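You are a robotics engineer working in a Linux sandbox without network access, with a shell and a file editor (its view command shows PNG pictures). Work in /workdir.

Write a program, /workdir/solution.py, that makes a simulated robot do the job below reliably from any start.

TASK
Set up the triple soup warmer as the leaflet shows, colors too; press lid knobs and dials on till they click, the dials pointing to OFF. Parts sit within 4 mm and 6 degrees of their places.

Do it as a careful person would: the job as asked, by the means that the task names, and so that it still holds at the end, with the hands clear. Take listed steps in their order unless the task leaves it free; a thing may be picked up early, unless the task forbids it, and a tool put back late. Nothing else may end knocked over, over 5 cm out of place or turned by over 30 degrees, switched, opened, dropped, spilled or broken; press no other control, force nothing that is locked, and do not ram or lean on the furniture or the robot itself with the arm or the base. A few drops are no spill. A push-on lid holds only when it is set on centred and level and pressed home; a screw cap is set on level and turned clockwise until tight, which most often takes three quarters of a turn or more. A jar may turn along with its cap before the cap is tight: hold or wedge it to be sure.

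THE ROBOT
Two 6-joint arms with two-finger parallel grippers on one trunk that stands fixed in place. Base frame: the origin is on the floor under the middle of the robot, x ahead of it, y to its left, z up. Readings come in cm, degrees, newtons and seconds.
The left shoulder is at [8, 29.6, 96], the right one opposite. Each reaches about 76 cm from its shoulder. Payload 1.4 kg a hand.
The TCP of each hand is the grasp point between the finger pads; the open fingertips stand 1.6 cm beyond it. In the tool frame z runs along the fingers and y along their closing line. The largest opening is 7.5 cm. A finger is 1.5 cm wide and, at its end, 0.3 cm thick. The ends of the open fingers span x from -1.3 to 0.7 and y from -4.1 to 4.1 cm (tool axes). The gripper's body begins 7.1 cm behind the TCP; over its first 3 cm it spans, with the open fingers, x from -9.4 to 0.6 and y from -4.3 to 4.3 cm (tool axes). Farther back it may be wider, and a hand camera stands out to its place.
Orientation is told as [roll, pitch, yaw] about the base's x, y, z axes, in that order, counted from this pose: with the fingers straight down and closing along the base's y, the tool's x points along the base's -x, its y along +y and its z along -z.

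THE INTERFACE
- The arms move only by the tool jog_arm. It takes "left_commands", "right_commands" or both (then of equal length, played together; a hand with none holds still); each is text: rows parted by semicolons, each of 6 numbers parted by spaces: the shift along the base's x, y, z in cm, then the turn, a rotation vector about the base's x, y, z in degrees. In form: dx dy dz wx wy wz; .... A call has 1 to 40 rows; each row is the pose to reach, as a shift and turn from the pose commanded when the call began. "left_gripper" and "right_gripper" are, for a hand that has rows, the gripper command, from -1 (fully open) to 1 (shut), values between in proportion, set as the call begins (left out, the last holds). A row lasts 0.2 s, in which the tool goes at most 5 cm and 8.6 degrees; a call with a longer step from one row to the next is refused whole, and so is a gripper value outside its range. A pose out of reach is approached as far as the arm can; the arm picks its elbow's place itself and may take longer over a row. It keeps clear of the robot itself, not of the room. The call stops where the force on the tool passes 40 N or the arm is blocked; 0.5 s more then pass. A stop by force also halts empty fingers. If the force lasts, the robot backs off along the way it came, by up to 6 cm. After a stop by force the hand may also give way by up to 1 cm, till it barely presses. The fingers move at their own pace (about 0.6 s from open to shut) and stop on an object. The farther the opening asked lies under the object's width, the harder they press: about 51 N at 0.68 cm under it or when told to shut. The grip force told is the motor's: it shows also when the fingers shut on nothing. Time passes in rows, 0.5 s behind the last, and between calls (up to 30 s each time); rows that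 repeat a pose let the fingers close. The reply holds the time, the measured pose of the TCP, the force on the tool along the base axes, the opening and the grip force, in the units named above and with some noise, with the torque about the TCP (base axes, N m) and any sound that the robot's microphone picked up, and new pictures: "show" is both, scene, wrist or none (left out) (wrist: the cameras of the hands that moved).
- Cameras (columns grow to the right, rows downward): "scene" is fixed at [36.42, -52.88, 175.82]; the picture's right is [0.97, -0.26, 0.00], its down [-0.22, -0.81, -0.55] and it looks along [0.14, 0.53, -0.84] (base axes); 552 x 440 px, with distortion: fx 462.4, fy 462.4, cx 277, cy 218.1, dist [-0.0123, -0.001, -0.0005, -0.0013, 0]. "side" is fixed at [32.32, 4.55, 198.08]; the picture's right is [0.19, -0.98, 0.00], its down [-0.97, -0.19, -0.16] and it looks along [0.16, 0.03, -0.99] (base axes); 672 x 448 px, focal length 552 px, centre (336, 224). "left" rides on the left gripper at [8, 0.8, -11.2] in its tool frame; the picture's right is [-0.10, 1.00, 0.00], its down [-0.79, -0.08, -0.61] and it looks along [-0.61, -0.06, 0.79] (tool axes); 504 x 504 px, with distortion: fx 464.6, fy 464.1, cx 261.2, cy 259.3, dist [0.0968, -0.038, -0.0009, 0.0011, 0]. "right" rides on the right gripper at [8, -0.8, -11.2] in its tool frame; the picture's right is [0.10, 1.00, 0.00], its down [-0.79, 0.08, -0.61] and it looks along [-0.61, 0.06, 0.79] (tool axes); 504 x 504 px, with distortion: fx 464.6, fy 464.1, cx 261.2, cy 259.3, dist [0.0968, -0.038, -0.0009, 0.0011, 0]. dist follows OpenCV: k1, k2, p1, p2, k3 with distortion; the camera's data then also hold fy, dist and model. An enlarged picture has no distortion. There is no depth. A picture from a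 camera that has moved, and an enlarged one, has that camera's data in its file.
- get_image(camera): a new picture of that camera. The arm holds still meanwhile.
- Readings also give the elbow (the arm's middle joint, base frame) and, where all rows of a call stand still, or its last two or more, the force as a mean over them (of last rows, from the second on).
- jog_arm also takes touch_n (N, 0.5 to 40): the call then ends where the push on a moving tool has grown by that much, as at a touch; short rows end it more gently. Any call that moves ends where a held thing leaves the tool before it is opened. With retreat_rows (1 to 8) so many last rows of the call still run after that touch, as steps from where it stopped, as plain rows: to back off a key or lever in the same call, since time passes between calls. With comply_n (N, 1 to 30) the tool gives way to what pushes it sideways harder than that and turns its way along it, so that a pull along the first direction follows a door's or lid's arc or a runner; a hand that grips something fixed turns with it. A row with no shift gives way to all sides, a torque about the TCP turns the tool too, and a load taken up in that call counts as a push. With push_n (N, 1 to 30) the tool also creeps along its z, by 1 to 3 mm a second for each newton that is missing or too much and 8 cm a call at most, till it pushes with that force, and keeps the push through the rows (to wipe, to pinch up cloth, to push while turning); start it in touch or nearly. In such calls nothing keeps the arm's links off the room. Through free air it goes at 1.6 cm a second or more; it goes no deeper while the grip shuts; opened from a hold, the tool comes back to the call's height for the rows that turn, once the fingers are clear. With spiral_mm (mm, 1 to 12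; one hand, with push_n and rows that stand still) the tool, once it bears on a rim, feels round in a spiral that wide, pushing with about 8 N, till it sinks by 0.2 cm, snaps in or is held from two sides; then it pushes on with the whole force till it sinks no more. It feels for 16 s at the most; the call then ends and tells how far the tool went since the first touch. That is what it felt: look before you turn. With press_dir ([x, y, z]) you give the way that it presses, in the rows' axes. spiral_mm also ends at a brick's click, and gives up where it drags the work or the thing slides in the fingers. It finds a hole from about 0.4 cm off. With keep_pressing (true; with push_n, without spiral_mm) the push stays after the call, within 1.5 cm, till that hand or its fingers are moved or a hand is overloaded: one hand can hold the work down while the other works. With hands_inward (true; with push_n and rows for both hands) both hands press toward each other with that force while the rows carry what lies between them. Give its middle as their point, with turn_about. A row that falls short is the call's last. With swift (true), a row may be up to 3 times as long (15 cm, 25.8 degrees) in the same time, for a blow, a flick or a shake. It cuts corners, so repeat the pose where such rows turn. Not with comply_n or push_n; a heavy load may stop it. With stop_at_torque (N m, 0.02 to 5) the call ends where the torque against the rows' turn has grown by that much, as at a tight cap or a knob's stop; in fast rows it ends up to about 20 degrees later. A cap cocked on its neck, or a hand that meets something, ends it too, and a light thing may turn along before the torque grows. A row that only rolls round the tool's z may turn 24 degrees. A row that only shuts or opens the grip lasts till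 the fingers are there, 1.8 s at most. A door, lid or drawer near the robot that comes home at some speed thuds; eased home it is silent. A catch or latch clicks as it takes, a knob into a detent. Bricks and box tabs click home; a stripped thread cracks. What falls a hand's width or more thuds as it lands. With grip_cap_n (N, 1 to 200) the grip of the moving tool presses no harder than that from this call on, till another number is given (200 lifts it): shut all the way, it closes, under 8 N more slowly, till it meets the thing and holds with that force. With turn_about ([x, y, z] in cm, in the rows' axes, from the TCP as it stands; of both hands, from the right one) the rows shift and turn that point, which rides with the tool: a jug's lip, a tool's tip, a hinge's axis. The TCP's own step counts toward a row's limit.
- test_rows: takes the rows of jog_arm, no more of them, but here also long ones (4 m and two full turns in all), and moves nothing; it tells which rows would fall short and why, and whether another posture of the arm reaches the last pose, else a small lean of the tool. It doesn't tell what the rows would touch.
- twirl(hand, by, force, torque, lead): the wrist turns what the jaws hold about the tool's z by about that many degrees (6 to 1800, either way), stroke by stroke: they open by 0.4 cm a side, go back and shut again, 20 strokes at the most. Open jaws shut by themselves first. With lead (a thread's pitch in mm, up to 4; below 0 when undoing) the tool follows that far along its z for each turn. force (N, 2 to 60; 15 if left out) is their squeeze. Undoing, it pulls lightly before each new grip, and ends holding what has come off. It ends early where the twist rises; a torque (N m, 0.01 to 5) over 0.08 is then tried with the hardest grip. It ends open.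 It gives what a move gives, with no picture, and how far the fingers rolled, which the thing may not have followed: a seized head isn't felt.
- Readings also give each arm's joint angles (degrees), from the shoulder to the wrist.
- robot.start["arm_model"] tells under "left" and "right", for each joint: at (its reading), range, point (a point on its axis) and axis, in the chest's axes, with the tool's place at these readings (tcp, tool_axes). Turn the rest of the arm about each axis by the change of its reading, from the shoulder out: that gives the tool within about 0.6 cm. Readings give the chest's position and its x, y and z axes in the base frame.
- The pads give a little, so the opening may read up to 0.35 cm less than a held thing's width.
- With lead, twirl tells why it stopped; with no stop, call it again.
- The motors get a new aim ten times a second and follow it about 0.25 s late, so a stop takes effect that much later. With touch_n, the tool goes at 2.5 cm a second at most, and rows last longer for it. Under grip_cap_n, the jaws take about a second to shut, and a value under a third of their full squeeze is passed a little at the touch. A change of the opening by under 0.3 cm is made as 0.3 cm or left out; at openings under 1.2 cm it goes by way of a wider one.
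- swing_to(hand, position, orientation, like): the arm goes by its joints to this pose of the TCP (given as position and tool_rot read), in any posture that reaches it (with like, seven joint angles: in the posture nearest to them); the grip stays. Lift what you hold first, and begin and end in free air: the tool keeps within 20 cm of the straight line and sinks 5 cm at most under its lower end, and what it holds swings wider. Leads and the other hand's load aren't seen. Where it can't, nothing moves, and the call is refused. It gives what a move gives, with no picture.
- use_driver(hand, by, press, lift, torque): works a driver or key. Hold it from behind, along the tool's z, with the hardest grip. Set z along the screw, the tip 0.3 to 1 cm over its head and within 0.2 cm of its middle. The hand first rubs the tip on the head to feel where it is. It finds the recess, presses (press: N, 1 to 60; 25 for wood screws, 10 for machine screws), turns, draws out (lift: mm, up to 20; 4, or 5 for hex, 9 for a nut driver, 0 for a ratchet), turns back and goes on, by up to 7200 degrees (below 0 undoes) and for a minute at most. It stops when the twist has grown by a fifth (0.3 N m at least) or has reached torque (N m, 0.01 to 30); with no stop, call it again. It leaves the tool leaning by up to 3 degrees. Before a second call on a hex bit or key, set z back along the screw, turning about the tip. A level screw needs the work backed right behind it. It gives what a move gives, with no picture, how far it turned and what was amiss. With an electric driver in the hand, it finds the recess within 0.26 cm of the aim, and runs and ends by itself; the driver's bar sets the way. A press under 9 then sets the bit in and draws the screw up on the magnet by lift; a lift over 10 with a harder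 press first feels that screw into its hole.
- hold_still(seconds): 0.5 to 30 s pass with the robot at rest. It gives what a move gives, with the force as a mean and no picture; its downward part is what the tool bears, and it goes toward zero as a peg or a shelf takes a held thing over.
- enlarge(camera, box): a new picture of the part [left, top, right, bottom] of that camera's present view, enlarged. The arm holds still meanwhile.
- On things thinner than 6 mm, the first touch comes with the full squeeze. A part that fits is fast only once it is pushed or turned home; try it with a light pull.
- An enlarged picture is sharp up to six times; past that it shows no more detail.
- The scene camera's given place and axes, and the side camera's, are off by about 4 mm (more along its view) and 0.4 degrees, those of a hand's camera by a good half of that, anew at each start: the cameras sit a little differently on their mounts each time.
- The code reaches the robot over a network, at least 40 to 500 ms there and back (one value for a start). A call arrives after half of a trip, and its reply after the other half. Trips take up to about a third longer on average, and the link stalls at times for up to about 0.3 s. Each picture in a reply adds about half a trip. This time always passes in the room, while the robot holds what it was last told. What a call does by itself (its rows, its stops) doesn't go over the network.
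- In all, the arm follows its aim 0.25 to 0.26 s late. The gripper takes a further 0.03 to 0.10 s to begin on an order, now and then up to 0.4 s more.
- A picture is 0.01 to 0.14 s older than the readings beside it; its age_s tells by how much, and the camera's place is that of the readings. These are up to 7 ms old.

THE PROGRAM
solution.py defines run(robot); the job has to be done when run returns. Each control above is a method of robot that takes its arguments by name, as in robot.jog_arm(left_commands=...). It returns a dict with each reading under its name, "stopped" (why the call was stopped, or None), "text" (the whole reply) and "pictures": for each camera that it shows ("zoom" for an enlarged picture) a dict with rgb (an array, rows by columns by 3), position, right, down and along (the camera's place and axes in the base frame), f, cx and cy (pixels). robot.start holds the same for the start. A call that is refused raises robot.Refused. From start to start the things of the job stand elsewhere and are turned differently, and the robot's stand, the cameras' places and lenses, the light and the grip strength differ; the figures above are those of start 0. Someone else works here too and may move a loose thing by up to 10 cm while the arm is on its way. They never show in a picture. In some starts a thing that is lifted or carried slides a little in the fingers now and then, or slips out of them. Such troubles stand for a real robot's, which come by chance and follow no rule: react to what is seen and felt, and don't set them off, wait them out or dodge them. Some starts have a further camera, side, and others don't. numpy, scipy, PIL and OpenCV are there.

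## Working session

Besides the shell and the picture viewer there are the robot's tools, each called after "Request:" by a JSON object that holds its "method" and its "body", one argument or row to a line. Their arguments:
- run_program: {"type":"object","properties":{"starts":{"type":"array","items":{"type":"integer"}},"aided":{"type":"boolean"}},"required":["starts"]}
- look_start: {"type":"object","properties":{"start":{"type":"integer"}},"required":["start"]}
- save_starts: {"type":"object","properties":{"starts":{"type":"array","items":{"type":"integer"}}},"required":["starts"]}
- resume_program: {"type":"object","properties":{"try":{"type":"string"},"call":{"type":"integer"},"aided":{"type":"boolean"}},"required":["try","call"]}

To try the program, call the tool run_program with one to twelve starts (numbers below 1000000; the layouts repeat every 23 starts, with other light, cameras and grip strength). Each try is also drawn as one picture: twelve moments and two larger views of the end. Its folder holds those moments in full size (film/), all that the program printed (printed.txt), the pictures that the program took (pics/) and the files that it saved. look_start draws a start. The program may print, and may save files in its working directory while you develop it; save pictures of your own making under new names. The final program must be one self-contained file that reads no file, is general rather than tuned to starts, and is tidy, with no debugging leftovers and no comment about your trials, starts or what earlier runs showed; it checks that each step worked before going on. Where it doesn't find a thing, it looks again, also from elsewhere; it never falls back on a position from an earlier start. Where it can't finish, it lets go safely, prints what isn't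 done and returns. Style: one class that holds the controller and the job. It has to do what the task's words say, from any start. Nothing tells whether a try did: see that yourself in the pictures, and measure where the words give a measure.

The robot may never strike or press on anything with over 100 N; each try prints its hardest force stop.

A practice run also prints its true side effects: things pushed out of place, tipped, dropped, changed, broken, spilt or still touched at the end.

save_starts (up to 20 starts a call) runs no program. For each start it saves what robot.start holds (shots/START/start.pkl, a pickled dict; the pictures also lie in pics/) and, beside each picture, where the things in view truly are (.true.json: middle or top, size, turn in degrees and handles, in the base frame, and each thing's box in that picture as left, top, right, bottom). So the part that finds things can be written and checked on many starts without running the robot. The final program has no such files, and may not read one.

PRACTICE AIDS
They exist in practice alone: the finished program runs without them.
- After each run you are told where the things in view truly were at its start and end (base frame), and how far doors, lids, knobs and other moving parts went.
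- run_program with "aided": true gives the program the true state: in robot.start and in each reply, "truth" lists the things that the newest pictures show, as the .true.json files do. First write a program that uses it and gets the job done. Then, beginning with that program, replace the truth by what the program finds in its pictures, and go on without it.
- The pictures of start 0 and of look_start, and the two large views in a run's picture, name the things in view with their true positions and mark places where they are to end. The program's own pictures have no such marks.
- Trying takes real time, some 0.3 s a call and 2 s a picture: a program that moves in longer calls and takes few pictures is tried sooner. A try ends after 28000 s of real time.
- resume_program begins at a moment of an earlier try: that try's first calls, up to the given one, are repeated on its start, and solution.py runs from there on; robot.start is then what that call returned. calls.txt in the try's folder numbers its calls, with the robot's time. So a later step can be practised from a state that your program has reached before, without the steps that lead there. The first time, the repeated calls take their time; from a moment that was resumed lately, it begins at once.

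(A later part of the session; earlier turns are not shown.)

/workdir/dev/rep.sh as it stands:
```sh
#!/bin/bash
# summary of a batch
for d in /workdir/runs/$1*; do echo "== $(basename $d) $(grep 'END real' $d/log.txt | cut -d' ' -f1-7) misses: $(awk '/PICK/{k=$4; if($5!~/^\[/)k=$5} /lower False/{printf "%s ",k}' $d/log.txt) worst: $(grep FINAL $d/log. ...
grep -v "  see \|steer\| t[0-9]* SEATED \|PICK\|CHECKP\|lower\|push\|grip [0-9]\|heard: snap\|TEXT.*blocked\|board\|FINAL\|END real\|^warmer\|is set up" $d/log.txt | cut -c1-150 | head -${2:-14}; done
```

Request:
{"method": "run_program", "body": {
  "starts": [4,10,11,12,13,16,17,18,19,20,21,22]
}}

```text
start 4: the program ran to its end; ended at 1008 s after 514 calls; force stops 0; side effects: none; picture: runs/023_start4/film.png
truly, at the start (base frame, cm): warmer base middle [64.8, 17.8, 77.6], turned -88.0 degrees; small cream crock middle [69.9, 52.6, 78.4], turned -77.0 degrees; small crock lid middle [63.7, -13.2, 76.8], turned -90.0 degrees; lid rest middle [44.9, 33.9, 78.9], turned -90.0 degrees; potato soup marker middle [44.9, -1.1, 76.7], turned -90.0 degrees; small red crock middle [52.8, 62.7, 78.4], turned -77.0 degrees; small crock lid middle [49.3, -26.8, 76.8], turned -90.0 degrees; lid rest middle [44.9, 26.9, 78.9], turned -90.0 degrees; chili soup marker middle [44.9, 12.9, 76.7], turned -90.0 degrees; small green crock middle [66.9, 65.9, 78.4], turned -77.0 degrees; small crock lid middle [63.7, -26.8, 76.8], turned -90.0 degrees; lid rest middle [44.9, 19.9, 78.9], turned -90.0 degrees; pea soup marker middle [44.9, 5.9, 76.7], turned -90.0 degrees; steel spoon cup middle [55.9, 49.4, 78.8], turned -77.0 degrees; black lid knob middle [52.0, -9.0, 76.0], turned -90.0 degrees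; white heat dial middle [46.0, -9.0, 75.7], turned -65.0 degrees
truly, at the end (base frame, cm): warmer base middle [64.8, 17.8, 77.6], turned -88.0 degrees; small cream crock middle [64.8, 31.3, 79.2], turned -95.0 degrees; small crock lid middle [64.9, 31.2, 84.1], turned -23.0 degrees; lid rest middle [71.8, 31.5, 83.1], turned -88.0 degrees; potato soup marker middle [55.0, 34.2, 79.5], turned -88.0 degrees; small red crock middle [65.3, 17.8, 79.2], turned -124.0 degrees; small crock lid middle [65.2, 17.8, 84.1], turned -63.0 degrees; lid rest middle [72.7, 4.6, 83.1], turned -87.0 degrees; chili soup marker middle [55.5, 20.7, 79.5], turned -88.0 degrees; small green crock middle [65.5, 4.4, 79.2], turned -121.0 degrees; small crock lid middle [65.6, 4.3, 84.1], turned -88.0 degrees; lid rest middle [72.2, 18.1, 83.1], turned -88.0 degrees; pea soup marker middle [55.9, 7.2, 79.5], turned -88.0 degrees; steel spoon cup middle [74.3, 11.3, 80.5], turned -110.0 degrees; black lid knob middle [64.9, 31.2, 86.2], turned -49.0 degrees; white heat dial middle [55.8, 14.0, 78.5], turned -88.0 degrees
['The warmer is set up.']

start 10: the program ran to its end; ended at 1089 s after 538 calls; force stops 0; side effects: none; picture: runs/023_start10/film.png
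truly, at the start (base frame, cm): warmer base middle [64.3, 18.0, 77.6], turned -90.0 degrees; small cream crock middle [62.6, 52.8, 78.4], turned -92.0 degrees; small crock lid middle [65.5, -13.4, 76.8], turned -92.0 degrees; lid rest middle [46.6, 35.8, 78.9], turned -89.0 degrees; potato soup marker middle [47.1, 0.8, 76.7], turned -89.0 degrees; small red crock middle [48.8, 67.0, 78.4], turned -92.0 degrees; small crock lid middle [50.5, -26.4, 76.8], turned -92.0 degrees; lid rest middle [46.7, 28.8, 78.9], turned -89.0 degrees; chili soup marker middle [46.9, 14.8, 76.7], turned -89.0 degrees; small green crock middle [63.2, 66.4, 78.4], turned -92.0 degrees; small crock lid middle [64.9, -27.0, 76.8], turned -92.0 degrees; lid rest middle [46.8, 21.8, 78.9], turned -89.0 degrees; pea soup marker middle [47.0, 7.8, 76.7], turned -89.0 degrees; steel spoon cup middle [48.2, 53.4, 78.8], turned -92.0 degrees; black lid knob middle [54.0, -8.7, 76.0], turned -92.0 degrees; white heat dial middle [48.0, -8.5, 75.7], turned -67.0 degrees
truly, at the end (base frame, cm): warmer base middle [64.3, 18.0, 77.6], turned -90.0 degrees; small cream crock middle [64.8, 31.6, 79.2], turned -115.0 degrees; small crock lid middle [64.6, 17.9, 84.1], turned -41.0 degrees; lid rest middle [71.8, 31.4, 83.1], turned -90.0 degrees; potato soup marker middle [55.1, 34.7, 79.5], turned -90.0 degrees; small red crock middle [64.6, 17.9, 79.2], turned -154.0 degrees; small crock lid middle [64.7, 31.6, 84.1], turned -49.0 degrees; lid rest middle [71.8, 4.4, 83.1], turned -90.0 degrees; chili soup marker middle [55.1, 21.2, 79.5], turned -90.0 degrees; small green crock middle [64.7, 4.3, 79.2], turned -146.0 degrees; small crock lid middle [64.7, 4.4, 84.1], turned -91.0 degrees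; lid rest middle [71.8, 17.9, 83.1], turned -89.0 degrees; pea soup marker middle [55.0, 7.7, 79.5], turned -90.0 degrees; steel spoon cup middle [73.7, 11.1, 80.5], turned -130.0 degrees; black lid knob middle [64.7, 31.6, 86.2], turned -52.0 degrees; white heat dial middle [55.2, 14.6, 78.5], turned -91.0 degrees
["the lid isn't where it was", 'The warmer is set up.']

start 11: the program ran to its end; ended at 929 s after 512 calls; force stops 0; side effects: none; picture: runs/023_start11/film.png
truly, at the start (base frame, cm): warmer base middle [64.3, 18.0, 77.6], turned -90.0 degrees; small cream crock middle [65.5, 49.6, 78.4], turned -98.0 degrees; small crock lid middle [63.7, -13.2, 76.8], turned -90.0 degrees; lid rest middle [44.9, 35.2, 78.9], turned -88.0 degrees; potato soup marker middle [46.3, 0.2, 76.7], turned -88.0 degrees; small red crock middle [53.0, 65.0, 78.4], turned -98.0 degrees; small crock lid middle [49.3, -26.8, 76.8], turned -90.0 degrees; lid rest middle [45.2, 28.2, 78.9], turned -88.0 degrees; chili soup marker middle [45.8, 14.2, 76.7], turned -88.0 degrees; small green crock middle [67.3, 63.1, 78.4], turned -98.0 degrees; small crock lid middle [63.7, -26.8, 76.8], turned -90.0 degrees; lid rest middle [45.5, 21.2, 78.9], turned -88.0 degrees; pea soup marker middle [46.0, 7.2, 76.7], turned -88.0 degrees; steel spoon cup middle [51.2, 51.5, 78.8], turned -98.0 degrees; black lid knob middle [52.0, -9.0, 76.0], turned -90.0 degrees; white heat dial middle [46.0, -9.0, 75.7], turned -65.0 degrees
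truly, at the end (base frame, cm): warmer base middle [64.3, 18.0, 77.6], turned -90.0 degrees; small cream crock middle [64.8, 31.5, 79.2], turned -116.0 degrees; small crock lid middle [64.6, 31.5, 84.1], turned -26.0 degrees; lid rest middle [71.7, 18.0, 83.1], turned -90.0 degrees; potato soup marker middle [55.1, 34.7, 79.5], turned -90.0 degrees; small red crock middle [64.7, 18.2, 79.2], turned -140.0 degrees; small crock lid middle [64.6, 18.2, 84.1], turned -62.0 degrees; lid rest middle [71.8, 31.5, 83.1], turned -90.0 degrees; chili soup marker middle [55.1, 21.1, 79.5], turned -90.0 degrees; small green crock middle [64.5, 4.5, 79.2], turned -142.0 degrees; small crock lid middle [64.4, 4.4, 84.1], turned -74.0 degrees; lid rest middle [71.7, 4.5, 83.1], turned -90.0 degrees; pea soup marker middle [55.1, 7.6, 79.5], turned -90.0 degrees; steel spoon cup middle [73.6, 11.3, 80.5], turned -131.0 degrees; black lid knob middle [64.6, 31.5, 86.2], turned -52.0 degrees; white heat dial middle [55.2, 14.6, 78.5], turned -91.0 degrees
['The warmer is set up.']

start 12: the program ran to its end; ended at 1101 s after 521 calls; force stops 0; side effects: none; picture: runs/023_start12/film.png
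truly, at the start (base frame, cm): warmer base middle [64.5, 18.2, 77.6], turned -93.0 degrees; small cream crock middle [62.0, 53.6, 78.4], turned -93.0 degrees; small crock lid middle [63.7, -13.2, 76.8], turned -90.0 degrees; lid rest middle [45.0, 35.4, 78.9], turned -88.0 degrees; potato soup marker middle [46.0, 0.4, 76.7], turned -88.0 degrees; small red crock middle [48.3, 67.9, 78.4], turned -93.0 degrees; small crock lid middle [49.3, -26.8, 76.8], turned -90.0 degrees; lid rest middle [45.2, 28.4, 78.9], turned -88.0 degrees; chili soup marker middle [45.6, 14.4, 76.7], turned -88.0 degrees; small green crock middle [62.7, 67.2, 78.4], turned -93.0 degrees; small crock lid middle [63.7, -26.8, 76.8], turned -90.0 degrees; lid rest middle [45.4, 21.4, 78.9], turned -88.0 degrees; pea soup marker middle [45.8, 7.4, 76.7], turned -88.0 degrees; steel spoon cup middle [47.6, 54.3, 78.8], turned -93.0 degrees; black lid knob middle [52.0, -9.0, 76.0], turned -90.0 degrees; white heat dial middle [46.0, -9.0, 75.7], turned -65.0 degrees
truly, at the end (base frame, cm): warmer base middle [64.5, 18.2, 77.6], turned -93.0 degrees; small cream crock middle [65.7, 31.8, 79.2], turned -117.0 degrees; small crock lid middle [64.9, 18.3, 84.1], turned -47.0 degrees; lid rest middle [72.5, 31.3, 83.1], turned -92.0 degrees; potato soup marker middle [56.1, 35.2, 79.5], turned -93.0 degrees; small red crock middle [65.0, 18.2, 79.2], turned -143.0 degrees; small crock lid middle [65.6, 31.8, 84.1], turned -47.0 degrees; lid rest middle [71.4, 4.3, 83.1], turned -92.0 degrees; chili soup marker middle [55.5, 21.8, 79.5], turned -92.0 degrees; small green crock middle [64.1, 4.6, 79.2], turned -140.0 degrees; small crock lid middle [64.0, 4.6, 84.1], turned -77.0 degrees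; lid rest middle [72.0, 17.8, 83.1], turned -92.0 degrees; pea soup marker middle [54.8, 8.3, 79.5], turned -92.0 degrees; steel spoon cup middle [73.5, 11.0, 80.5], turned -125.0 degrees; black lid knob middle [65.6, 31.8, 86.2], turned -48.0 degrees; white heat dial middle [55.3, 15.2, 78.5], turned -93.0 degrees
['the right hand fell short of its goal', "the knob isn't where it was", 'The warmer is set up.']

start 13: the program ran to its end; ended at 1095 s after 545 calls; force stops 0; side effects: none; picture: runs/023_start13/film.png
truly, at the start (base frame, cm): warmer base middle [64.3, 18.0, 77.6], turned -90.0 degrees; small cream crock middle [63.7, 54.3, 78.4], turned -81.0 degrees; small crock lid middle [64.1, -13.1, 76.8], turned -92.0 degrees; lid rest middle [46.7, 35.5, 78.9], turned -93.0 degrees; potato soup marker middle [45.0, 0.6, 76.7], turned -93.0 degrees; small red crock middle [47.4, 65.6, 78.4], turned -81.0 degrees; small crock lid middle [49.2, -26.2, 76.8], turned -92.0 degrees; lid rest middle [46.4, 28.5, 78.9], turned -93.0 degrees; chili soup marker middle [45.7, 14.5, 76.7], turned -93.0 degrees; small green crock middle [61.7, 67.7, 78.4], turned -81.0 degrees; small crock lid middle [63.6, -26.7, 76.8], turned -92.0 degrees; lid rest middle [46.0, 21.5, 78.9], turned -93.0 degrees; pea soup marker middle [45.3, 7.5, 76.7], turned -93.0 degrees; steel spoon cup middle [49.4, 52.1, 78.8], turned -81.0 degrees; black lid knob middle [52.5, -8.5, 76.0], turned -92.0 degrees; white heat dial middle [46.6, -8.3, 75.7], turned -67.0 degrees
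truly, at the end (base frame, cm): warmer base middle [64.3, 18.0, 77.6], turned -90.0 degrees; small cream crock middle [64.8, 31.5, 79.2], turned -109.0 degrees; small crock lid middle [64.8, 18.2, 84.1], turned -42.0 degrees; lid rest middle [71.8, 31.4, 83.1], turned -89.0 degrees; potato soup marker middle [55.1, 34.6, 79.5], turned -90.0 degrees; small red crock middle [64.8, 18.2, 79.2], turned -132.0 degrees; small crock lid middle [64.9, 31.5, 84.1], turned -31.0 degrees; lid rest middle [71.7, 4.5, 83.1], turned -90.0 degrees; chili soup marker middle [55.1, 21.1, 79.5], turned -91.0 degrees; small green crock middle [64.4, 4.6, 79.2], turned -134.0 degrees; small crock lid middle [64.3, 4.5, 84.1], turned -89.0 degrees; lid rest middle [71.7, 18.0, 83.1], turned -90.0 degrees; pea soup marker middle [55.1, 7.7, 79.5], turned -90.0 degrees; steel spoon cup middle [73.7, 11.2, 80.5], turned -114.0 degrees; black lid knob middle [64.9, 31.5, 86.2], turned -51.0 degrees; white heat dial middle [55.2, 14.6, 78.5], turned -91.0 degrees
['The warmer is set up.']

start 16: the program ran to its end; ended at 1286 s after 522 calls; force stops 0; side effects: none; picture: runs/023_start16/film.png
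truly, at the start (base frame, cm): warmer base middle [64.3, 18.3, 77.6], turned -87.0 degrees; small cream crock middle [67.4, 52.5, 78.4], turned -91.0 degrees; small crock lid middle [64.8, -12.9, 76.8], turned -90.0 degrees; lid rest middle [46.1, 34.2, 78.9], turned -91.0 degrees; potato soup marker middle [45.6, -0.8, 76.7], turned -91.0 degrees; small red crock middle [53.3, 66.5, 78.4], turned -91.0 degrees; small crock lid middle [50.3, -26.4, 76.8], turned -90.0 degrees; lid rest middle [46.0, 27.2, 78.9], turned -91.0 degrees; chili soup marker middle [45.8, 13.2, 76.7], turned -91.0 degrees; small green crock middle [67.7, 66.1, 78.4], turned -91.0 degrees; small crock lid middle [64.7, -26.5, 76.8], turned -90.0 degrees; lid rest middle [45.9, 20.2, 78.9], turned -91.0 degrees; pea soup marker middle [45.7, 6.2, 76.7], turned -91.0 degrees; steel spoon cup middle [53.0, 52.9, 78.8], turned -91.0 degrees; black lid knob middle [53.1, -8.6, 76.0], turned -90.0 degrees; white heat dial middle [47.1, -8.6, 75.7], turned -65.0 degrees
truly, at the end (base frame, cm): warmer base middle [64.3, 18.3, 77.6], turned -87.0 degrees; small cream crock middle [64.2, 32.0, 79.2], turned -115.0 degrees; small crock lid middle [62.6, -11.7, 76.8], turned -82.0 degrees; lid rest middle [71.2, 32.1, 83.1], turned -87.0 degrees; potato soup marker middle [54.4, 34.6, 79.5], turned -87.0 degrees; small red crock middle [64.6, 18.3, 79.2], turned -150.0 degrees; small crock lid middle [50.3, -26.4, 76.8], turned -90.0 degrees; lid rest middle [72.4, 5.2, 83.1], turned -88.0 degrees; chili soup marker middle [55.0, 21.1, 79.5], turned -87.0 degrees; small green crock middle [72.3, 67.0, 78.4], turned -85.0 degrees; small crock lid middle [45.8, -11.4, 76.8], turned -67.0 degrees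; lid rest middle [71.8, 18.7, 83.1], turned -87.0 degrees; pea soup marker middle [55.6, 7.6, 79.5], turned -87.0 degrees; steel spoon cup middle [74.0, 11.9, 80.5], turned -128.0 degrees; black lid knob middle [53.1, -8.7, 76.0], turned -90.0 degrees; white heat dial middle [55.4, 14.5, 78.5], turned -87.0 degrees
['the left hand fell short of its goal', 'the left hand fell short of its goal', 'the left hand fell short of its goal', 'the left hand fell short of its goal', 'the left hand fell short of its goal', 'Not done: the right crock, the left lid, the middle lid, the right lid, the left']

start 17: the program ran to its end; ended at 1379 s after 579 calls; force stops 0; side effects: none; picture: runs/023_start17/film.png
truly, at the start (base frame, cm): warmer base middle [64.3, 18.0, 77.6], turned -90.0 degrees; small cream crock middle [64.3, 54.1, 78.4], turned -89.0 degrees; small crock lid middle [63.7, -13.2, 76.8], turned -90.0 degrees; lid rest middle [44.1, 37.8, 78.9], turned -88.0 degrees; potato soup marker middle [45.4, 2.8, 76.7], turned -88.0 degrees; small red crock middle [49.6, 67.4, 78.4], turned -89.0 degrees; small crock lid middle [49.3, -26.8, 76.8], turned -90.0 degrees; lid rest middle [44.4, 30.8, 78.9], turned -88.0 degrees; chili soup marker middle [44.9, 16.8, 76.7], turned -88.0 degrees; small green crock middle [64.0, 67.7, 78.4], turned -89.0 degrees; small crock lid middle [63.7, -26.8, 76.8], turned -90.0 degrees; lid rest middle [44.6, 23.8, 78.9], turned -88.0 degrees; pea soup marker middle [45.1, 9.8, 76.7], turned -88.0 degrees; steel spoon cup middle [49.9, 53.8, 78.8], turned -89.0 degrees; black lid knob middle [52.0, -9.0, 76.0], turned -90.0 degrees; white heat dial middle [46.0, -9.0, 75.7], turned -65.0 degrees
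truly, at the end (base frame, cm): warmer base middle [64.3, 18.0, 77.6], turned -90.0 degrees; small cream crock middle [66.2, 44.9, 79.6], turned -93.0 degrees; small crock lid middle [63.7, -13.2, 76.8], turned -90.0 degrees; lid rest middle [71.7, 31.4, 83.1], turned -90.0 degrees; potato soup marker middle [55.1, 34.7, 79.5], turned -90.0 degrees; small red crock middle [64.6, 18.0, 79.2], turned -141.0 degrees; small crock lid middle [64.6, 18.0, 84.1], turned -60.0 degrees; lid rest middle [71.7, 4.5, 83.1], turned -90.0 degrees; chili soup marker middle [55.1, 21.1, 79.5], turned -91.0 degrees; small green crock middle [64.8, 4.3, 79.2], turned -145.0 degrees; small crock lid middle [64.6, 4.4, 84.1], turned -81.0 degrees; lid rest middle [71.7, 17.9, 83.1], turned -89.0 degrees; pea soup marker middle [55.1, 7.7, 79.5], turned -90.0 degrees; steel spoon cup middle [73.6, 11.3, 80.5], turned -125.0 degrees; black lid knob middle [64.6, 18.0, 86.2], turned -61.0 degrees; white heat dial middle [55.2, 28.1, 78.5], turned -91.0 degrees
['the cream crock slipped out of the fingers', 'the left hand fell short of its goal', "the cream crock isn't where it was", "the cream crock isn't where it was", "the cream crock isn't where it was", 'Not done: the left crock, the left lid, the left knob']

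start 18: the program ran to its end; ended at 4140 s after 2008 calls; force stops 0; side effects: none; picture: runs/023_start18/film.png
truly, at the start (base frame, cm): warmer base middle [64.3, 18.0, 77.6], turned -90.0 degrees; small cream crock middle [62.8, 53.0, 78.4], turned -90.0 degrees; small crock lid middle [63.7, -13.2, 76.8], turned -90.0 degrees; lid rest middle [46.0, 34.9, 78.9], turned -90.0 degrees; potato soup marker middle [45.9, -0.1, 76.7], turned -90.0 degrees; small red crock middle [48.4, 66.6, 78.4], turned -90.0 degrees; small crock lid middle [49.3, -26.8, 76.8], turned -90.0 degrees; lid rest middle [46.0, 27.9, 78.9], turned -90.0 degrees; chili soup marker middle [45.9, 13.9, 76.7], turned -90.0 degrees; small green crock middle [62.8, 66.6, 78.4], turned -90.0 degrees; small crock lid middle [63.7, -26.8, 76.8], turned -90.0 degrees; lid rest middle [46.0, 20.9, 78.9], turned -90.0 degrees; pea soup marker middle [45.9, 6.9, 76.7], turned -90.0 degrees; steel spoon cup middle [48.4, 53.0, 78.8], turned -90.0 degrees; black lid knob middle [52.0, -9.0, 76.0], turned -90.0 degrees; white heat dial middle [46.0, -9.0, 75.7], turned -65.0 degrees
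truly, at the end (base frame, cm): warmer base middle [64.3, 18.0, 77.6], turned -90.0 degrees; small cream crock middle [62.8, 53.0, 78.4], turned -90.0 degrees; small crock lid middle [63.7, -13.2, 76.8], turned -90.0 degrees; lid rest middle [71.7, 18.0, 83.1], turned -90.0 degrees; potato soup marker middle [42.6, 0.7, 76.7], turned -77.0 degrees; small red crock middle [64.6, 18.2, 79.2], turned -126.0 degrees; small crock lid middle [64.5, 18.1, 84.1], turned -35.0 degrees; lid rest middle [71.8, 31.5, 83.1], turned -92.0 degrees; chili soup marker middle [55.1, 21.2, 79.5], turned -90.0 degrees; small green crock middle [62.8, 66.6, 78.4], turned -90.0 degrees; small crock lid middle [63.7, -26.8, 76.8], turned -90.0 degrees; lid rest middle [44.8, 21.4, 78.1], turned -89.0 degrees; pea soup marker middle [55.1, 7.6, 79.5], turned -90.0 degrees; steel spoon cup middle [49.7, 52.7, 78.8], turned -79.0 degrees; black lid knob middle [64.5, 18.1, 86.2], turned -71.0 degrees; white heat dial middle [55.2, 14.6, 78.5], turned -90.0 degrees
["the fingers didn't come round the green crock", "the fingers didn't come round the cream crock", 'the left hand fell short of its goal', "the fingers didn't come round the cream crock", "the fingers didn't come round the green crock", 'Not done: the left marker, the right rest, the left cup, the left crock, the rig']

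start 19: the program ran to its end; ended at 1149 s after 559 calls; force stops 0; side effects: none; picture: runs/023_start19/film.png
truly, at the start (base frame, cm): warmer base middle [64.3, 18.0, 77.6], turned -90.0 degrees; small cream crock middle [63.2, 52.6, 78.4], turned -92.0 degrees; small crock lid middle [64.0, -13.7, 76.8], turned -94.0 degrees; lid rest middle [45.0, 35.7, 78.9], turned -90.0 degrees; potato soup marker middle [45.2, 0.7, 76.7], turned -90.0 degrees; small red crock middle [49.4, 66.8, 78.4], turned -92.0 degrees; small crock lid middle [48.6, -26.2, 76.8], turned -94.0 degrees; lid rest middle [45.0, 28.7, 78.9], turned -90.0 degrees; chili soup marker middle [45.1, 14.7, 76.7], turned -90.0 degrees; small green crock middle [63.8, 66.2, 78.4], turned -92.0 degrees; small crock lid middle [63.0, -27.3, 76.8], turned -94.0 degrees; lid rest middle [45.1, 21.7, 78.9], turned -90.0 degrees; pea soup marker middle [45.2, 7.7, 76.7], turned -90.0 degrees; steel spoon cup middle [48.8, 53.2, 78.8], turned -92.0 degrees; black lid knob middle [52.7, -8.7, 76.0], turned -94.0 degrees; white heat dial middle [46.7, -8.2, 75.7], turned -69.0 degrees
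truly, at the end (base frame, cm): warmer base middle [64.3, 18.0, 77.6], turned -90.0 degrees; small cream crock middle [64.8, 31.6, 79.2], turned -117.0 degrees; small crock lid middle [64.7, 17.9, 84.1], turned -45.0 degrees; lid rest middle [71.7, 31.4, 83.1], turned -90.0 degrees; potato soup marker middle [55.2, 34.7, 79.5], turned -90.0 degrees; small red crock middle [64.7, 18.0, 79.2], turned -140.0 degrees; small crock lid middle [64.8, 31.5, 84.1], turned -22.0 degrees; lid rest middle [71.7, 4.4, 83.1], turned -90.0 degrees; chili soup marker middle [55.1, 21.2, 79.5], turned -91.0 degrees; small green crock middle [64.5, 4.5, 79.2], turned -138.0 degrees; small crock lid middle [64.6, 4.4, 84.1], turned -79.0 degrees; lid rest middle [71.8, 18.0, 83.1], turned -90.0 degrees; pea soup marker middle [55.1, 7.7, 79.5], turned -90.0 degrees; steel spoon cup middle [73.7, 11.3, 80.5], turned -122.0 degrees; black lid knob middle [64.8, 31.5, 86.2], turned -46.0 degrees; white heat dial middle [55.2, 28.1, 78.5], turned -91.0 degrees
["the lid isn't where it was", 'The warmer is set up.']

start 20: the program ran to its end; ended at 1109 s after 528 calls; force stops 0; side effects: none; picture: runs/023_start20/film.png
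truly, at the start (base frame, cm): warmer base middle [64.3, 18.3, 77.6], turned -93.0 degrees; small cream crock middle [62.9, 51.5, 78.4], turned -96.0 degrees; small crock lid middle [63.7, -13.2, 76.8], turned -90.0 degrees; lid rest middle [45.5, 33.9, 78.9], turned -90.0 degrees; potato soup marker middle [45.6, -1.1, 76.7], turned -90.0 degrees; small red crock middle [49.9, 66.5, 78.4], turned -96.0 degrees; small crock lid middle [49.3, -26.8, 76.8], turned -90.0 degrees; lid rest middle [45.5, 26.9, 78.9], turned -90.0 degrees; chili soup marker middle [45.5, 12.9, 76.7], turned -90.0 degrees; small green crock middle [64.3, 65.0, 78.4], turned -96.0 degrees; small crock lid middle [63.7, -26.8, 76.8], turned -90.0 degrees; lid rest middle [45.5, 19.9, 78.9], turned -90.0 degrees; pea soup marker middle [45.5, 5.9, 76.7], turned -90.0 degrees; steel spoon cup middle [48.6, 52.9, 78.8], turned -96.0 degrees; black lid knob middle [52.0, -9.0, 76.0], turned -90.0 degrees; white heat dial middle [46.0, -9.0, 75.7], turned -65.0 degrees
truly, at the end (base frame, cm): warmer base middle [64.3, 18.3, 77.6], turned -93.0 degrees; small cream crock middle [65.4, 31.9, 79.2], turned -114.0 degrees; small crock lid middle [65.3, 31.9, 84.1], turned -36.0 degrees; lid rest middle [72.4, 31.3, 83.1], turned -93.0 degrees; potato soup marker middle [56.0, 35.4, 79.5], turned -93.0 degrees; small red crock middle [64.7, 18.4, 79.2], turned -149.0 degrees; small crock lid middle [64.6, 18.4, 84.1], turned -54.0 degrees; lid rest middle [71.0, 4.4, 83.1], turned -93.0 degrees; chili soup marker middle [55.2, 21.9, 79.5], turned -93.0 degrees; small green crock middle [63.8, 4.9, 79.2], turned -142.0 degrees; small crock lid middle [63.9, 4.9, 84.1], turned -76.0 degrees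; lid rest middle [71.7, 17.9, 83.1], turned -93.0 degrees; pea soup marker middle [54.6, 8.5, 79.5], turned -93.0 degrees; steel spoon cup middle [73.2, 11.1, 80.5], turned -125.0 degrees; black lid knob middle [65.3, 31.9, 86.2], turned -43.0 degrees; white heat dial middle [55.7, 28.8, 78.5], turned -93.0 degrees
['The warmer is set up.']

start 21: the program ran to its end; ended at 1314 s after 511 calls; force stops 0; side effects: none; picture: runs/023_start21/film.png
truly, at the start (base frame, cm): warmer base middle [64.2, 16.9, 77.6], turned -90.0 degrees; small cream crock middle [68.7, 53.2, 78.4], turned -77.0 degrees; small crock lid middle [63.7, -13.2, 76.8], turned -90.0 degrees; lid rest middle [44.4, 35.4, 78.9], turned -88.0 degrees; potato soup marker middle [45.7, 0.4, 76.7], turned -88.0 degrees; small red crock middle [51.6, 63.2, 78.4], turned -77.0 degrees; small crock lid middle [49.3, -26.8, 76.8], turned -90.0 degrees; lid rest middle [44.6, 28.4, 78.9], turned -88.0 degrees; chili soup marker middle [45.2, 14.4, 76.7], turned -88.0 degrees; small green crock middle [65.7, 66.5, 78.4], turned -77.0 degrees; small crock lid middle [63.7, -26.8, 76.8], turned -90.0 degrees; lid rest middle [44.9, 21.4, 78.9], turned -88.0 degrees; pea soup marker middle [45.4, 7.4, 76.7], turned -88.0 degrees; steel spoon cup middle [54.7, 50.0, 78.8], turned -77.0 degrees; black lid knob middle [52.0, -9.0, 76.0], turned -90.0 degrees; white heat dial middle [46.0, -9.0, 75.7], turned -65.0 degrees
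truly, at the end (base frame, cm): warmer base middle [64.1, 16.9, 77.6], turned -90.0 degrees; small cream crock middle [64.4, 30.2, 79.2], turned -94.0 degrees; small crock lid middle [61.5, -13.6, 76.8], turned -90.0 degrees; lid rest middle [71.5, 30.3, 83.1], turned -90.0 degrees; potato soup marker middle [54.9, 33.6, 79.5], turned -90.0 degrees; small red crock middle [64.3, 16.7, 79.2], turned -130.0 degrees; small crock lid middle [49.3, -26.8, 76.8], turned -90.0 degrees; lid rest middle [71.5, 3.4, 83.1], turned -90.0 degrees; chili soup marker middle [54.9, 20.2, 79.5], turned -90.0 degrees; small green crock middle [69.2, 68.0, 78.4], turned -73.0 degrees; small crock lid middle [44.7, -11.7, 76.8], turned -66.0 degrees; lid rest middle [71.5, 16.9, 83.1], turned -90.0 degrees; pea soup marker middle [54.8, 6.7, 79.5], turned -90.0 degrees; steel spoon cup middle [73.5, 10.1, 80.5], turned -100.0 degrees; black lid knob middle [52.0, -9.0, 76.0], turned -90.0 degrees; white heat dial middle [55.0, 13.5, 78.5], turned -91.0 degrees
['the left hand fell short of its goal', 'the left hand fell short of its goal', 'the left hand fell short of its goal', 'the left hand fell short of its goal', 'the left hand fell short of its goal', 'Not done: the right crock, the left lid, the middle lid, the right lid, the left']

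start 22: the program ran to its end; ended at 1097 s after 525 calls; force stops 0; side effects: none; picture: runs/023_start22/film.png
truly, at the start (base frame, cm): warmer base middle [64.7, 17.3, 77.6], turned -90.0 degrees; small cream crock middle [64.9, 50.9, 78.4], turned -83.0 degrees; small crock lid middle [64.9, -13.3, 76.8], turned -91.0 degrees; lid rest middle [45.3, 36.2, 78.9], turned -88.0 degrees; potato soup marker middle [46.3, 1.2, 76.7], turned -88.0 degrees; small red crock middle [49.0, 62.8, 78.4], turned -83.0 degrees; small crock lid middle [50.4, -26.7, 76.8], turned -91.0 degrees; lid rest middle [45.5, 29.2, 78.9], turned -88.0 degrees; chili soup marker middle [45.9, 15.2, 76.7], turned -88.0 degrees; small green crock middle [63.4, 64.5, 78.4], turned -83.0 degrees; small crock lid middle [64.8, -26.9, 76.8], turned -91.0 degrees; lid rest middle [45.7, 22.2, 78.9], turned -88.0 degrees; pea soup marker middle [46.1, 8.2, 76.7], turned -88.0 degrees; steel spoon cup middle [50.6, 49.3, 78.8], turned -83.0 degrees; black lid knob middle [53.3, -8.9, 76.0], turned -91.0 degrees; white heat dial middle [47.3, -8.9, 75.7], turned -66.0 degrees
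truly, at the end (base frame, cm): warmer base middle [64.7, 17.3, 77.6], turned -90.0 degrees; small cream crock middle [65.2, 30.8, 79.2], turned -107.0 degrees; small crock lid middle [65.1, 17.2, 84.1], turned -49.0 degrees; lid rest middle [72.1, 30.8, 83.1], turned -89.0 degrees; potato soup marker middle [55.4, 34.0, 79.5], turned -89.0 degrees; small red crock middle [65.2, 17.2, 79.2], turned -140.0 degrees; small crock lid middle [65.0, 30.8, 84.1], turned -43.0 degrees; lid rest middle [72.2, 3.9, 83.1], turned -90.0 degrees; chili soup marker middle [55.5, 20.5, 79.5], turned -90.0 degrees; small green crock middle [65.3, 3.6, 79.2], turned -134.0 degrees; small crock lid middle [65.4, 3.7, 84.1], turned -91.0 degrees; lid rest middle [72.2, 17.4, 83.1], turned -90.0 degrees; pea soup marker middle [55.6, 7.0, 79.5], turned -90.0 degrees; steel spoon cup middle [74.1, 10.5, 80.5], turned -113.0 degrees; black lid knob middle [65.0, 30.8, 86.2], turned -49.0 degrees; white heat dial middle [55.6, 27.3, 78.5], turned -91.0 degrees
['the grip on the lid failed', 'The warmer is set up.']
```

```bash
cd /workdir
dev/rep.sh 023 12
```

```text
== 023_start10 538 t1076 END real 1697 cpu 252 misses: marker  worst: crock green 0.21
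the lid isn't where it was
402 t812 MISHAP in carry_out
407 t822 LOCATE lid True [ 65.51 -12.95  75.  ] 3 [60.93 -21.68 74.79 | -0.0 0.0 0.1]
== 023_start11 512 t916 END real 1479 cpu 225 misses: rest  worst: lid green 0.23
== 023_start12 521 t1082 END real 1796 cpu 254 misses: dial dial marker  worst: lid cream 0.27
the right hand fell short of its goal
101 t229 MISHAP in carry_out
the knob isn't where it was
475 t1010 MISHAP in carry_out
479 t1018 LOCATE knob True [ 50.9  -18.88  75.  ] 2 [47.82 -28.06 74.62 | 0.4 -1.6 -0.8]
== 023_start13 545 t1076 END real 1855 cpu 242 misses: marker rest knob knob  worst: knob cream 0.35
== 023_start16 522 t1285 END real 1873 cpu 277 misses: marker marker  worst: crock cream 0.26
stopped in row 5 (left hand): the arm was blocked; the commanded pose is now the measured one
396 t850 MISHAP in carry_out
stopped in row 6 (left hand): the arm was blocked; the commanded pose is now the measured one
397 t853 MISHAP in <lambda>
the left hand fell short of its goal
398 t856 MISHAP in <lambda>
the left hand fell short of its goal
401 t862 MISHAP in <lambda>
the left hand fell short of its goal
402 t867 MISHAP in search
405 t867 LOCATE green crock True [71.11 67.27 75.  ] 3 [71.36 67.23 74.78 | -0.0 0.1 0.2]
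the left hand fell short of its goal
== 023_start17 579 t1350 END real 2000 cpu 453 misses: dial dial marker marker marker rest  worst: cup cream 0.30
    TEXT 373 stopped in row 24 (left hand): the held thing left the tool; the commanded pose is now the measured one
the cream crock slipped out of the fingers
373 t762 MISHAP in carry_out
the left hand fell short of its goal
374 t764 MISHAP in <lambda>
379 t768 LOCATE cream crock False [64.49 31.68 75.  ] 4 [56.80 17.68 84.76 | 0.0 180.0 0.0]
381 t792 LOCATE cream crock False [64.49 31.68 75.  ] 4 [63.29 38.63 78.58 | -42.1 73.0 49.3]
386 t810 LOCATE cream crock False [72. 42. 75.] 4 [76.35 29.28 78.58 | 8.5 80.7 -9.9]
388 t828 LOCATE cream crock True [72. 42. 75.] 4 [64.44 40.37 77.69 | -40.5 38.8 74.1]
the cream crock isn't where it was
414 t896 MISHAP in carry_out
419 t906 LOCATE cream crock True [64.43 40.37 75.  ] 3 [65.24 39.33 78.51 | -53.5 65.9 83.9]
== 023_start18 2008 t4109 END real 7213 cpu 595 misses: marker marker marker marker marker marker marker marker marker marker marker marker marker marker marker marker marker marker marker marker marker marker marker marker marker marker marker marker marker marker marker marker marker marker marker marker marker marker marker marker marker marker marker marker marker marker marker marker marker marker marker marker marker marker marker marker marker marker marker marker marker marker marker marker marker marker marker marker marker marker marker marker marker marker marker marker marker marker marker marker marker marker marker marker marker marker marker marker marker marker rest rest rest knob  worst: crock red 0.20
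the right hand fell short of its goal
64 t153 MISHAP in carry_out
the right hand fell short of its goal
65 t155 MISHAP in <lambda>
the right hand fell short of its goal
66 t167 MISHAP in carry_out
    TEXT 76 heard: pop
the cream marker doesn't go in
224 t497 MISHAP in carry_out
the cream marker doesn't go in
397 t849 MISHAP in carry_out
the cream marker doesn't go in
== 023_start19 559 t1130 END real 1823 cpu 273 misses: marker marker marker marker rest  worst: crock cream 0.25
the lid isn't where it was
390 t782 MISHAP in carry_out
== 023_start20 528 t1088 END real 1752 cpu 240 misses: marker rest knob  worst: crock cream 0.25
== 023_start21 511 t1314 END real 1755 cpu 368 misses: rest rest  worst: crock red 0.23
the left hand fell short of its goal
39 t95 MISHAP in carry_out
the left hand fell short of its goal
40 t97 MISHAP in <lambda>
the left hand fell short of its goal
41 t113 MISHAP in carry_out
the left hand fell short of its goal
42 t115 MISHAP in <lambda>
the left hand fell short of its goal
43 t136 MISHAP in carry_out
the left hand fell short of its goal
45 t156 MISHAP in carry_out
== 023_start22 525 t1082 END real 1663 cpu 225 misses: marker marker  worst: knob green 0.29
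the grip on the lid failed
391 t827 MISHAP in carry_out
== 023_start4 514 t996 END real 1711 cpu 240 misses: marker rest knob  worst: lid cream 0.33
```

```bash
cd /workdir && grep -n "" runs/023_start16/log.txt | sed -n '/PICK green crock/,$p' | head -48 | cut -d: -f2- | cut -c1-200; echo ======; sed -n '/^3[0-9] t/,/^47 t/p' runs/023_start21/log.txt | head -40| cut -c1-200; tail -22 runs/023_start21/log.txt | head -3
```

```text
388 t829 PICK green crock [66.74 66.35 74.79 | -0.1 0.1 -1.2] left cost 3.6 tilt 62 az 23->-29 drop 0.1 to [61.44  0.85 82.82] final
390 t838   see left cr86 | green crock [7.23 6.82 0.79 | -0.1 0.1 -0.3] sd[0.17 0.17 0.01]
391 t841   steer 1 [-0.38 -0.09 -1.01  0.36  0.56 -0.05] -> [-0.04  0.03 -0.52  0.78 -0.64 -0.13]
393 t843   see left cr87 | green crock [7.23 6.81 0.79 | -0.1 0.1 -0.3] sd[0.17 0.17 0.01]
394 t846   steer 1 [-0.44 -0.15 -1.14  0.1   0.32  0.11] -> [ 0.04  0.11  0.01  0.98 -1.36  0.12]
395 t847   grip 0 -> 1.2
    TEXT 396 stopped in row 5 (left hand): the arm was blocked; the commanded pose is now the measured one
stopped in row 5 (left hand): the arm was blocked; the commanded pose is now the measured one
396 t850 MISHAP in carry_out
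    TEXT 397 stopped in row 6 (left hand): the arm was blocked; the commanded pose is now the measured one
stopped in row 6 (left hand): the arm was blocked; the commanded pose is now the measured one
397 t853 MISHAP in <lambda>
the left hand fell short of its goal
398 t856 MISHAP in <lambda>
400 t860   grip 2.6 -> 2.58
the left hand fell short of its goal
401 t862 MISHAP in <lambda>
401 t862 CHECKPOINT crock real 1370 cpu 135 11:45:33
the left hand fell short of its goal
402 t867 MISHAP in search
402 t867 CHECKPOINT crock real 1375 cpu 135 11:45:39
403 t867   see scene re49 cr90 wa87 
404 t867   see side  
405 t867   see right wa70 cr87 ma90 cr95 di91 ma89 
405 t867 LOCATE green crock True [71.11 67.27 75.  ] 3 [71.36 67.23 74.78 | -0.0 0.1 0.2]
405 t867 CHECKPOINT crock real 1380 cpu 148 11:46:20
405 t867 PICK green crock [71.36 67.23 74.78 | -0.0 0.1 0.2] left cost 7.7 tilt 68 az 16->-21 drop 0.1 to [62.06  0.46 82.69] final
the left hand fell short of its goal
406 t888 MISHAP in carry_out
the left hand fell short of its goal
407 t890 MISHAP in <lambda>
407 t890 CHECKPOINT crock real 1400 cpu 149 11:46:42
407 t890 PICK green crock [71.36 67.23 74.78 | -0.0 0.1 0.2] left cost 7.7 tilt 68 az 16->-21 drop 0.1 to [62.06  0.46 82.69] final
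the left hand fell short of its goal
408 t893 MISHAP in carry_out
the left hand fell short of its goal
409 t896 MISHAP in <lambda>
409 t896 CHECKPOINT lid real 1406 cpu 150 11:46:48
409 t896 PICK lid [49.76 -26.36 74.81 | -0.1 -0.0 -0.7] left cost 4.3 tilt 60 az -41->-13 drop 0.1 to [63.19 18.67 85.38] final
the left hand fell short of its goal
411 t905 MISHAP in carry_out
the left hand fell short of its goal
412 t907 MISHAP in <lambda>
412 t907 CHECKPOINT lid real 1419 cpu 153 11:47:08
412 t907 PICK lid [49.76 -26.36 74.81 | -0.1 -0.0 -0.7] left cost 4.3 tilt 60 az -41->-13 drop 0.1 to [63.19 18.67 85.38] final
the left hand fell short of its goal
414 t916 MISHAP in carry_out
415 t917 CHECKPOINT lid real 1431 cpu 157 11:47:26
======
30 t78   see left wa94 di85 | dial [-9.61 -3.35 5.43 | 0.2 0.4 -0.2] sd[0.07 0.04 0.04] inhand [0.67 -0.02 1.95 | -9.8 -147.5 2.5]
31 t78   see right ma74 ma66 ra44! cr59 wa71 di73 | dial [-9.58 -3.36 5.41 | 0.1 0.3 -0.2] sd[0.04 0.03 0.03] inhand [0.65 -0.02 1.97 | -9.8 -147.6 2.4]
32 t82   steer 1 [ 0.18 -0.04 -0.11 -0.14 -0.3   0.17] -> [ 0.05  0.01 -0.15 -0.03 -0.1   0.12]
32 t82   lower from [-0.05 -0.01  1.55]
33 t84   lower True off [-0.   -0.05  0.06 -0.17 -0.17  0.02] F [0.4 1.2 0.2]
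34 t86   push [ -0.  -0. -17.] 2 F [ 1.9 -1.5 12.8] off [-0.5  -0.09 -0.36]
    TEXT 35 stopped in row 4 (left hand): the arm was blocked; the commanded pose is now the measured one
35 t88   push [ -0.  -0. -23.] 2 F [-1.   0.2  2.8] off [-0.06 -0.21  0.11]
    TEXT 36 heard: snap
    TEXT 36 stopped in row 10 (left hand): the arm was blocked; the commanded pose is now the measured one
36 t91   push [ -0.  -0. -30.] 2 F [-2.7  1.2  6.2] off [-0.06 -0.21 -0.02]
37 t92   push [-0. -0. -1.] 1 F [-2.7  1.2  3.3] off [-0.13 -0.17 -0.07]
38 t93   grip 4.6 -> 4.59
the left hand fell short of its goal
39 t95 MISHAP in carry_out
the left hand fell short of its goal
40 t97 MISHAP in <lambda>
40 t97 CHECKPOINT dial real 130 cpu 29 11:22:23
40 t97 PICK dial [45.33 -8.89 74.81 | 0.1 0.0 26.8] left cost 4.5 tilt 28 az -5->-32 drop 0.1 to [53.86 13.87 79.71] final
the left hand fell short of its goal
41 t113 MISHAP in carry_out
the left hand fell short of its goal
42 t115 MISHAP in <lambda>
42 t115 CHECKPOINT dial real 145 cpu 40 11:22:58
42 t115 PICK dial [45.38 -18.48 74.81 | 0.0 0.0 69.3] right cost 5.0 tilt 32 az 69->0 drop 0.1 to [53.83  0.11 79.7 ] final
the left hand fell short of its goal
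43 t136 MISHAP in carry_out
44 t138 CHECKPOINT dial real 164 cpu 54 11:23:56
44 t138 PICK dial [54.27 13.61 77.60 | 0.0 -0.0 0.1] left cost 2.6 tilt 20 az 0->0 drop 0.1 to [53.79 27.11 79.72] final
the left hand fell short of its goal
45 t156 MISHAP in carry_out
the left hand fell short of its goal
46 t158 MISHAP in <lambda>
46 t158 CHECKPOINT dial real 184 cpu 66 11:24:33
46 t158 PICK dial [45.33 -8.89 74.81 | 0.1 0.0 26.8] left cost 4.6 tilt 28 az -5->-32 drop 0.1 to [53.86 13.87 79.71] final
the left hand fell short of its goal
47 t175 MISHAP in carry_out
508 t1301 PICK lid [60.86 -13.56 74.80 | -0.1 -0.1 0.0] left cost 7.3 tilt 56 az -32->-15 drop 0.1 to [62.82 16.91 85.45] final
the left hand fell short of its goal
509 t1305 MISHAP in carry_out
```

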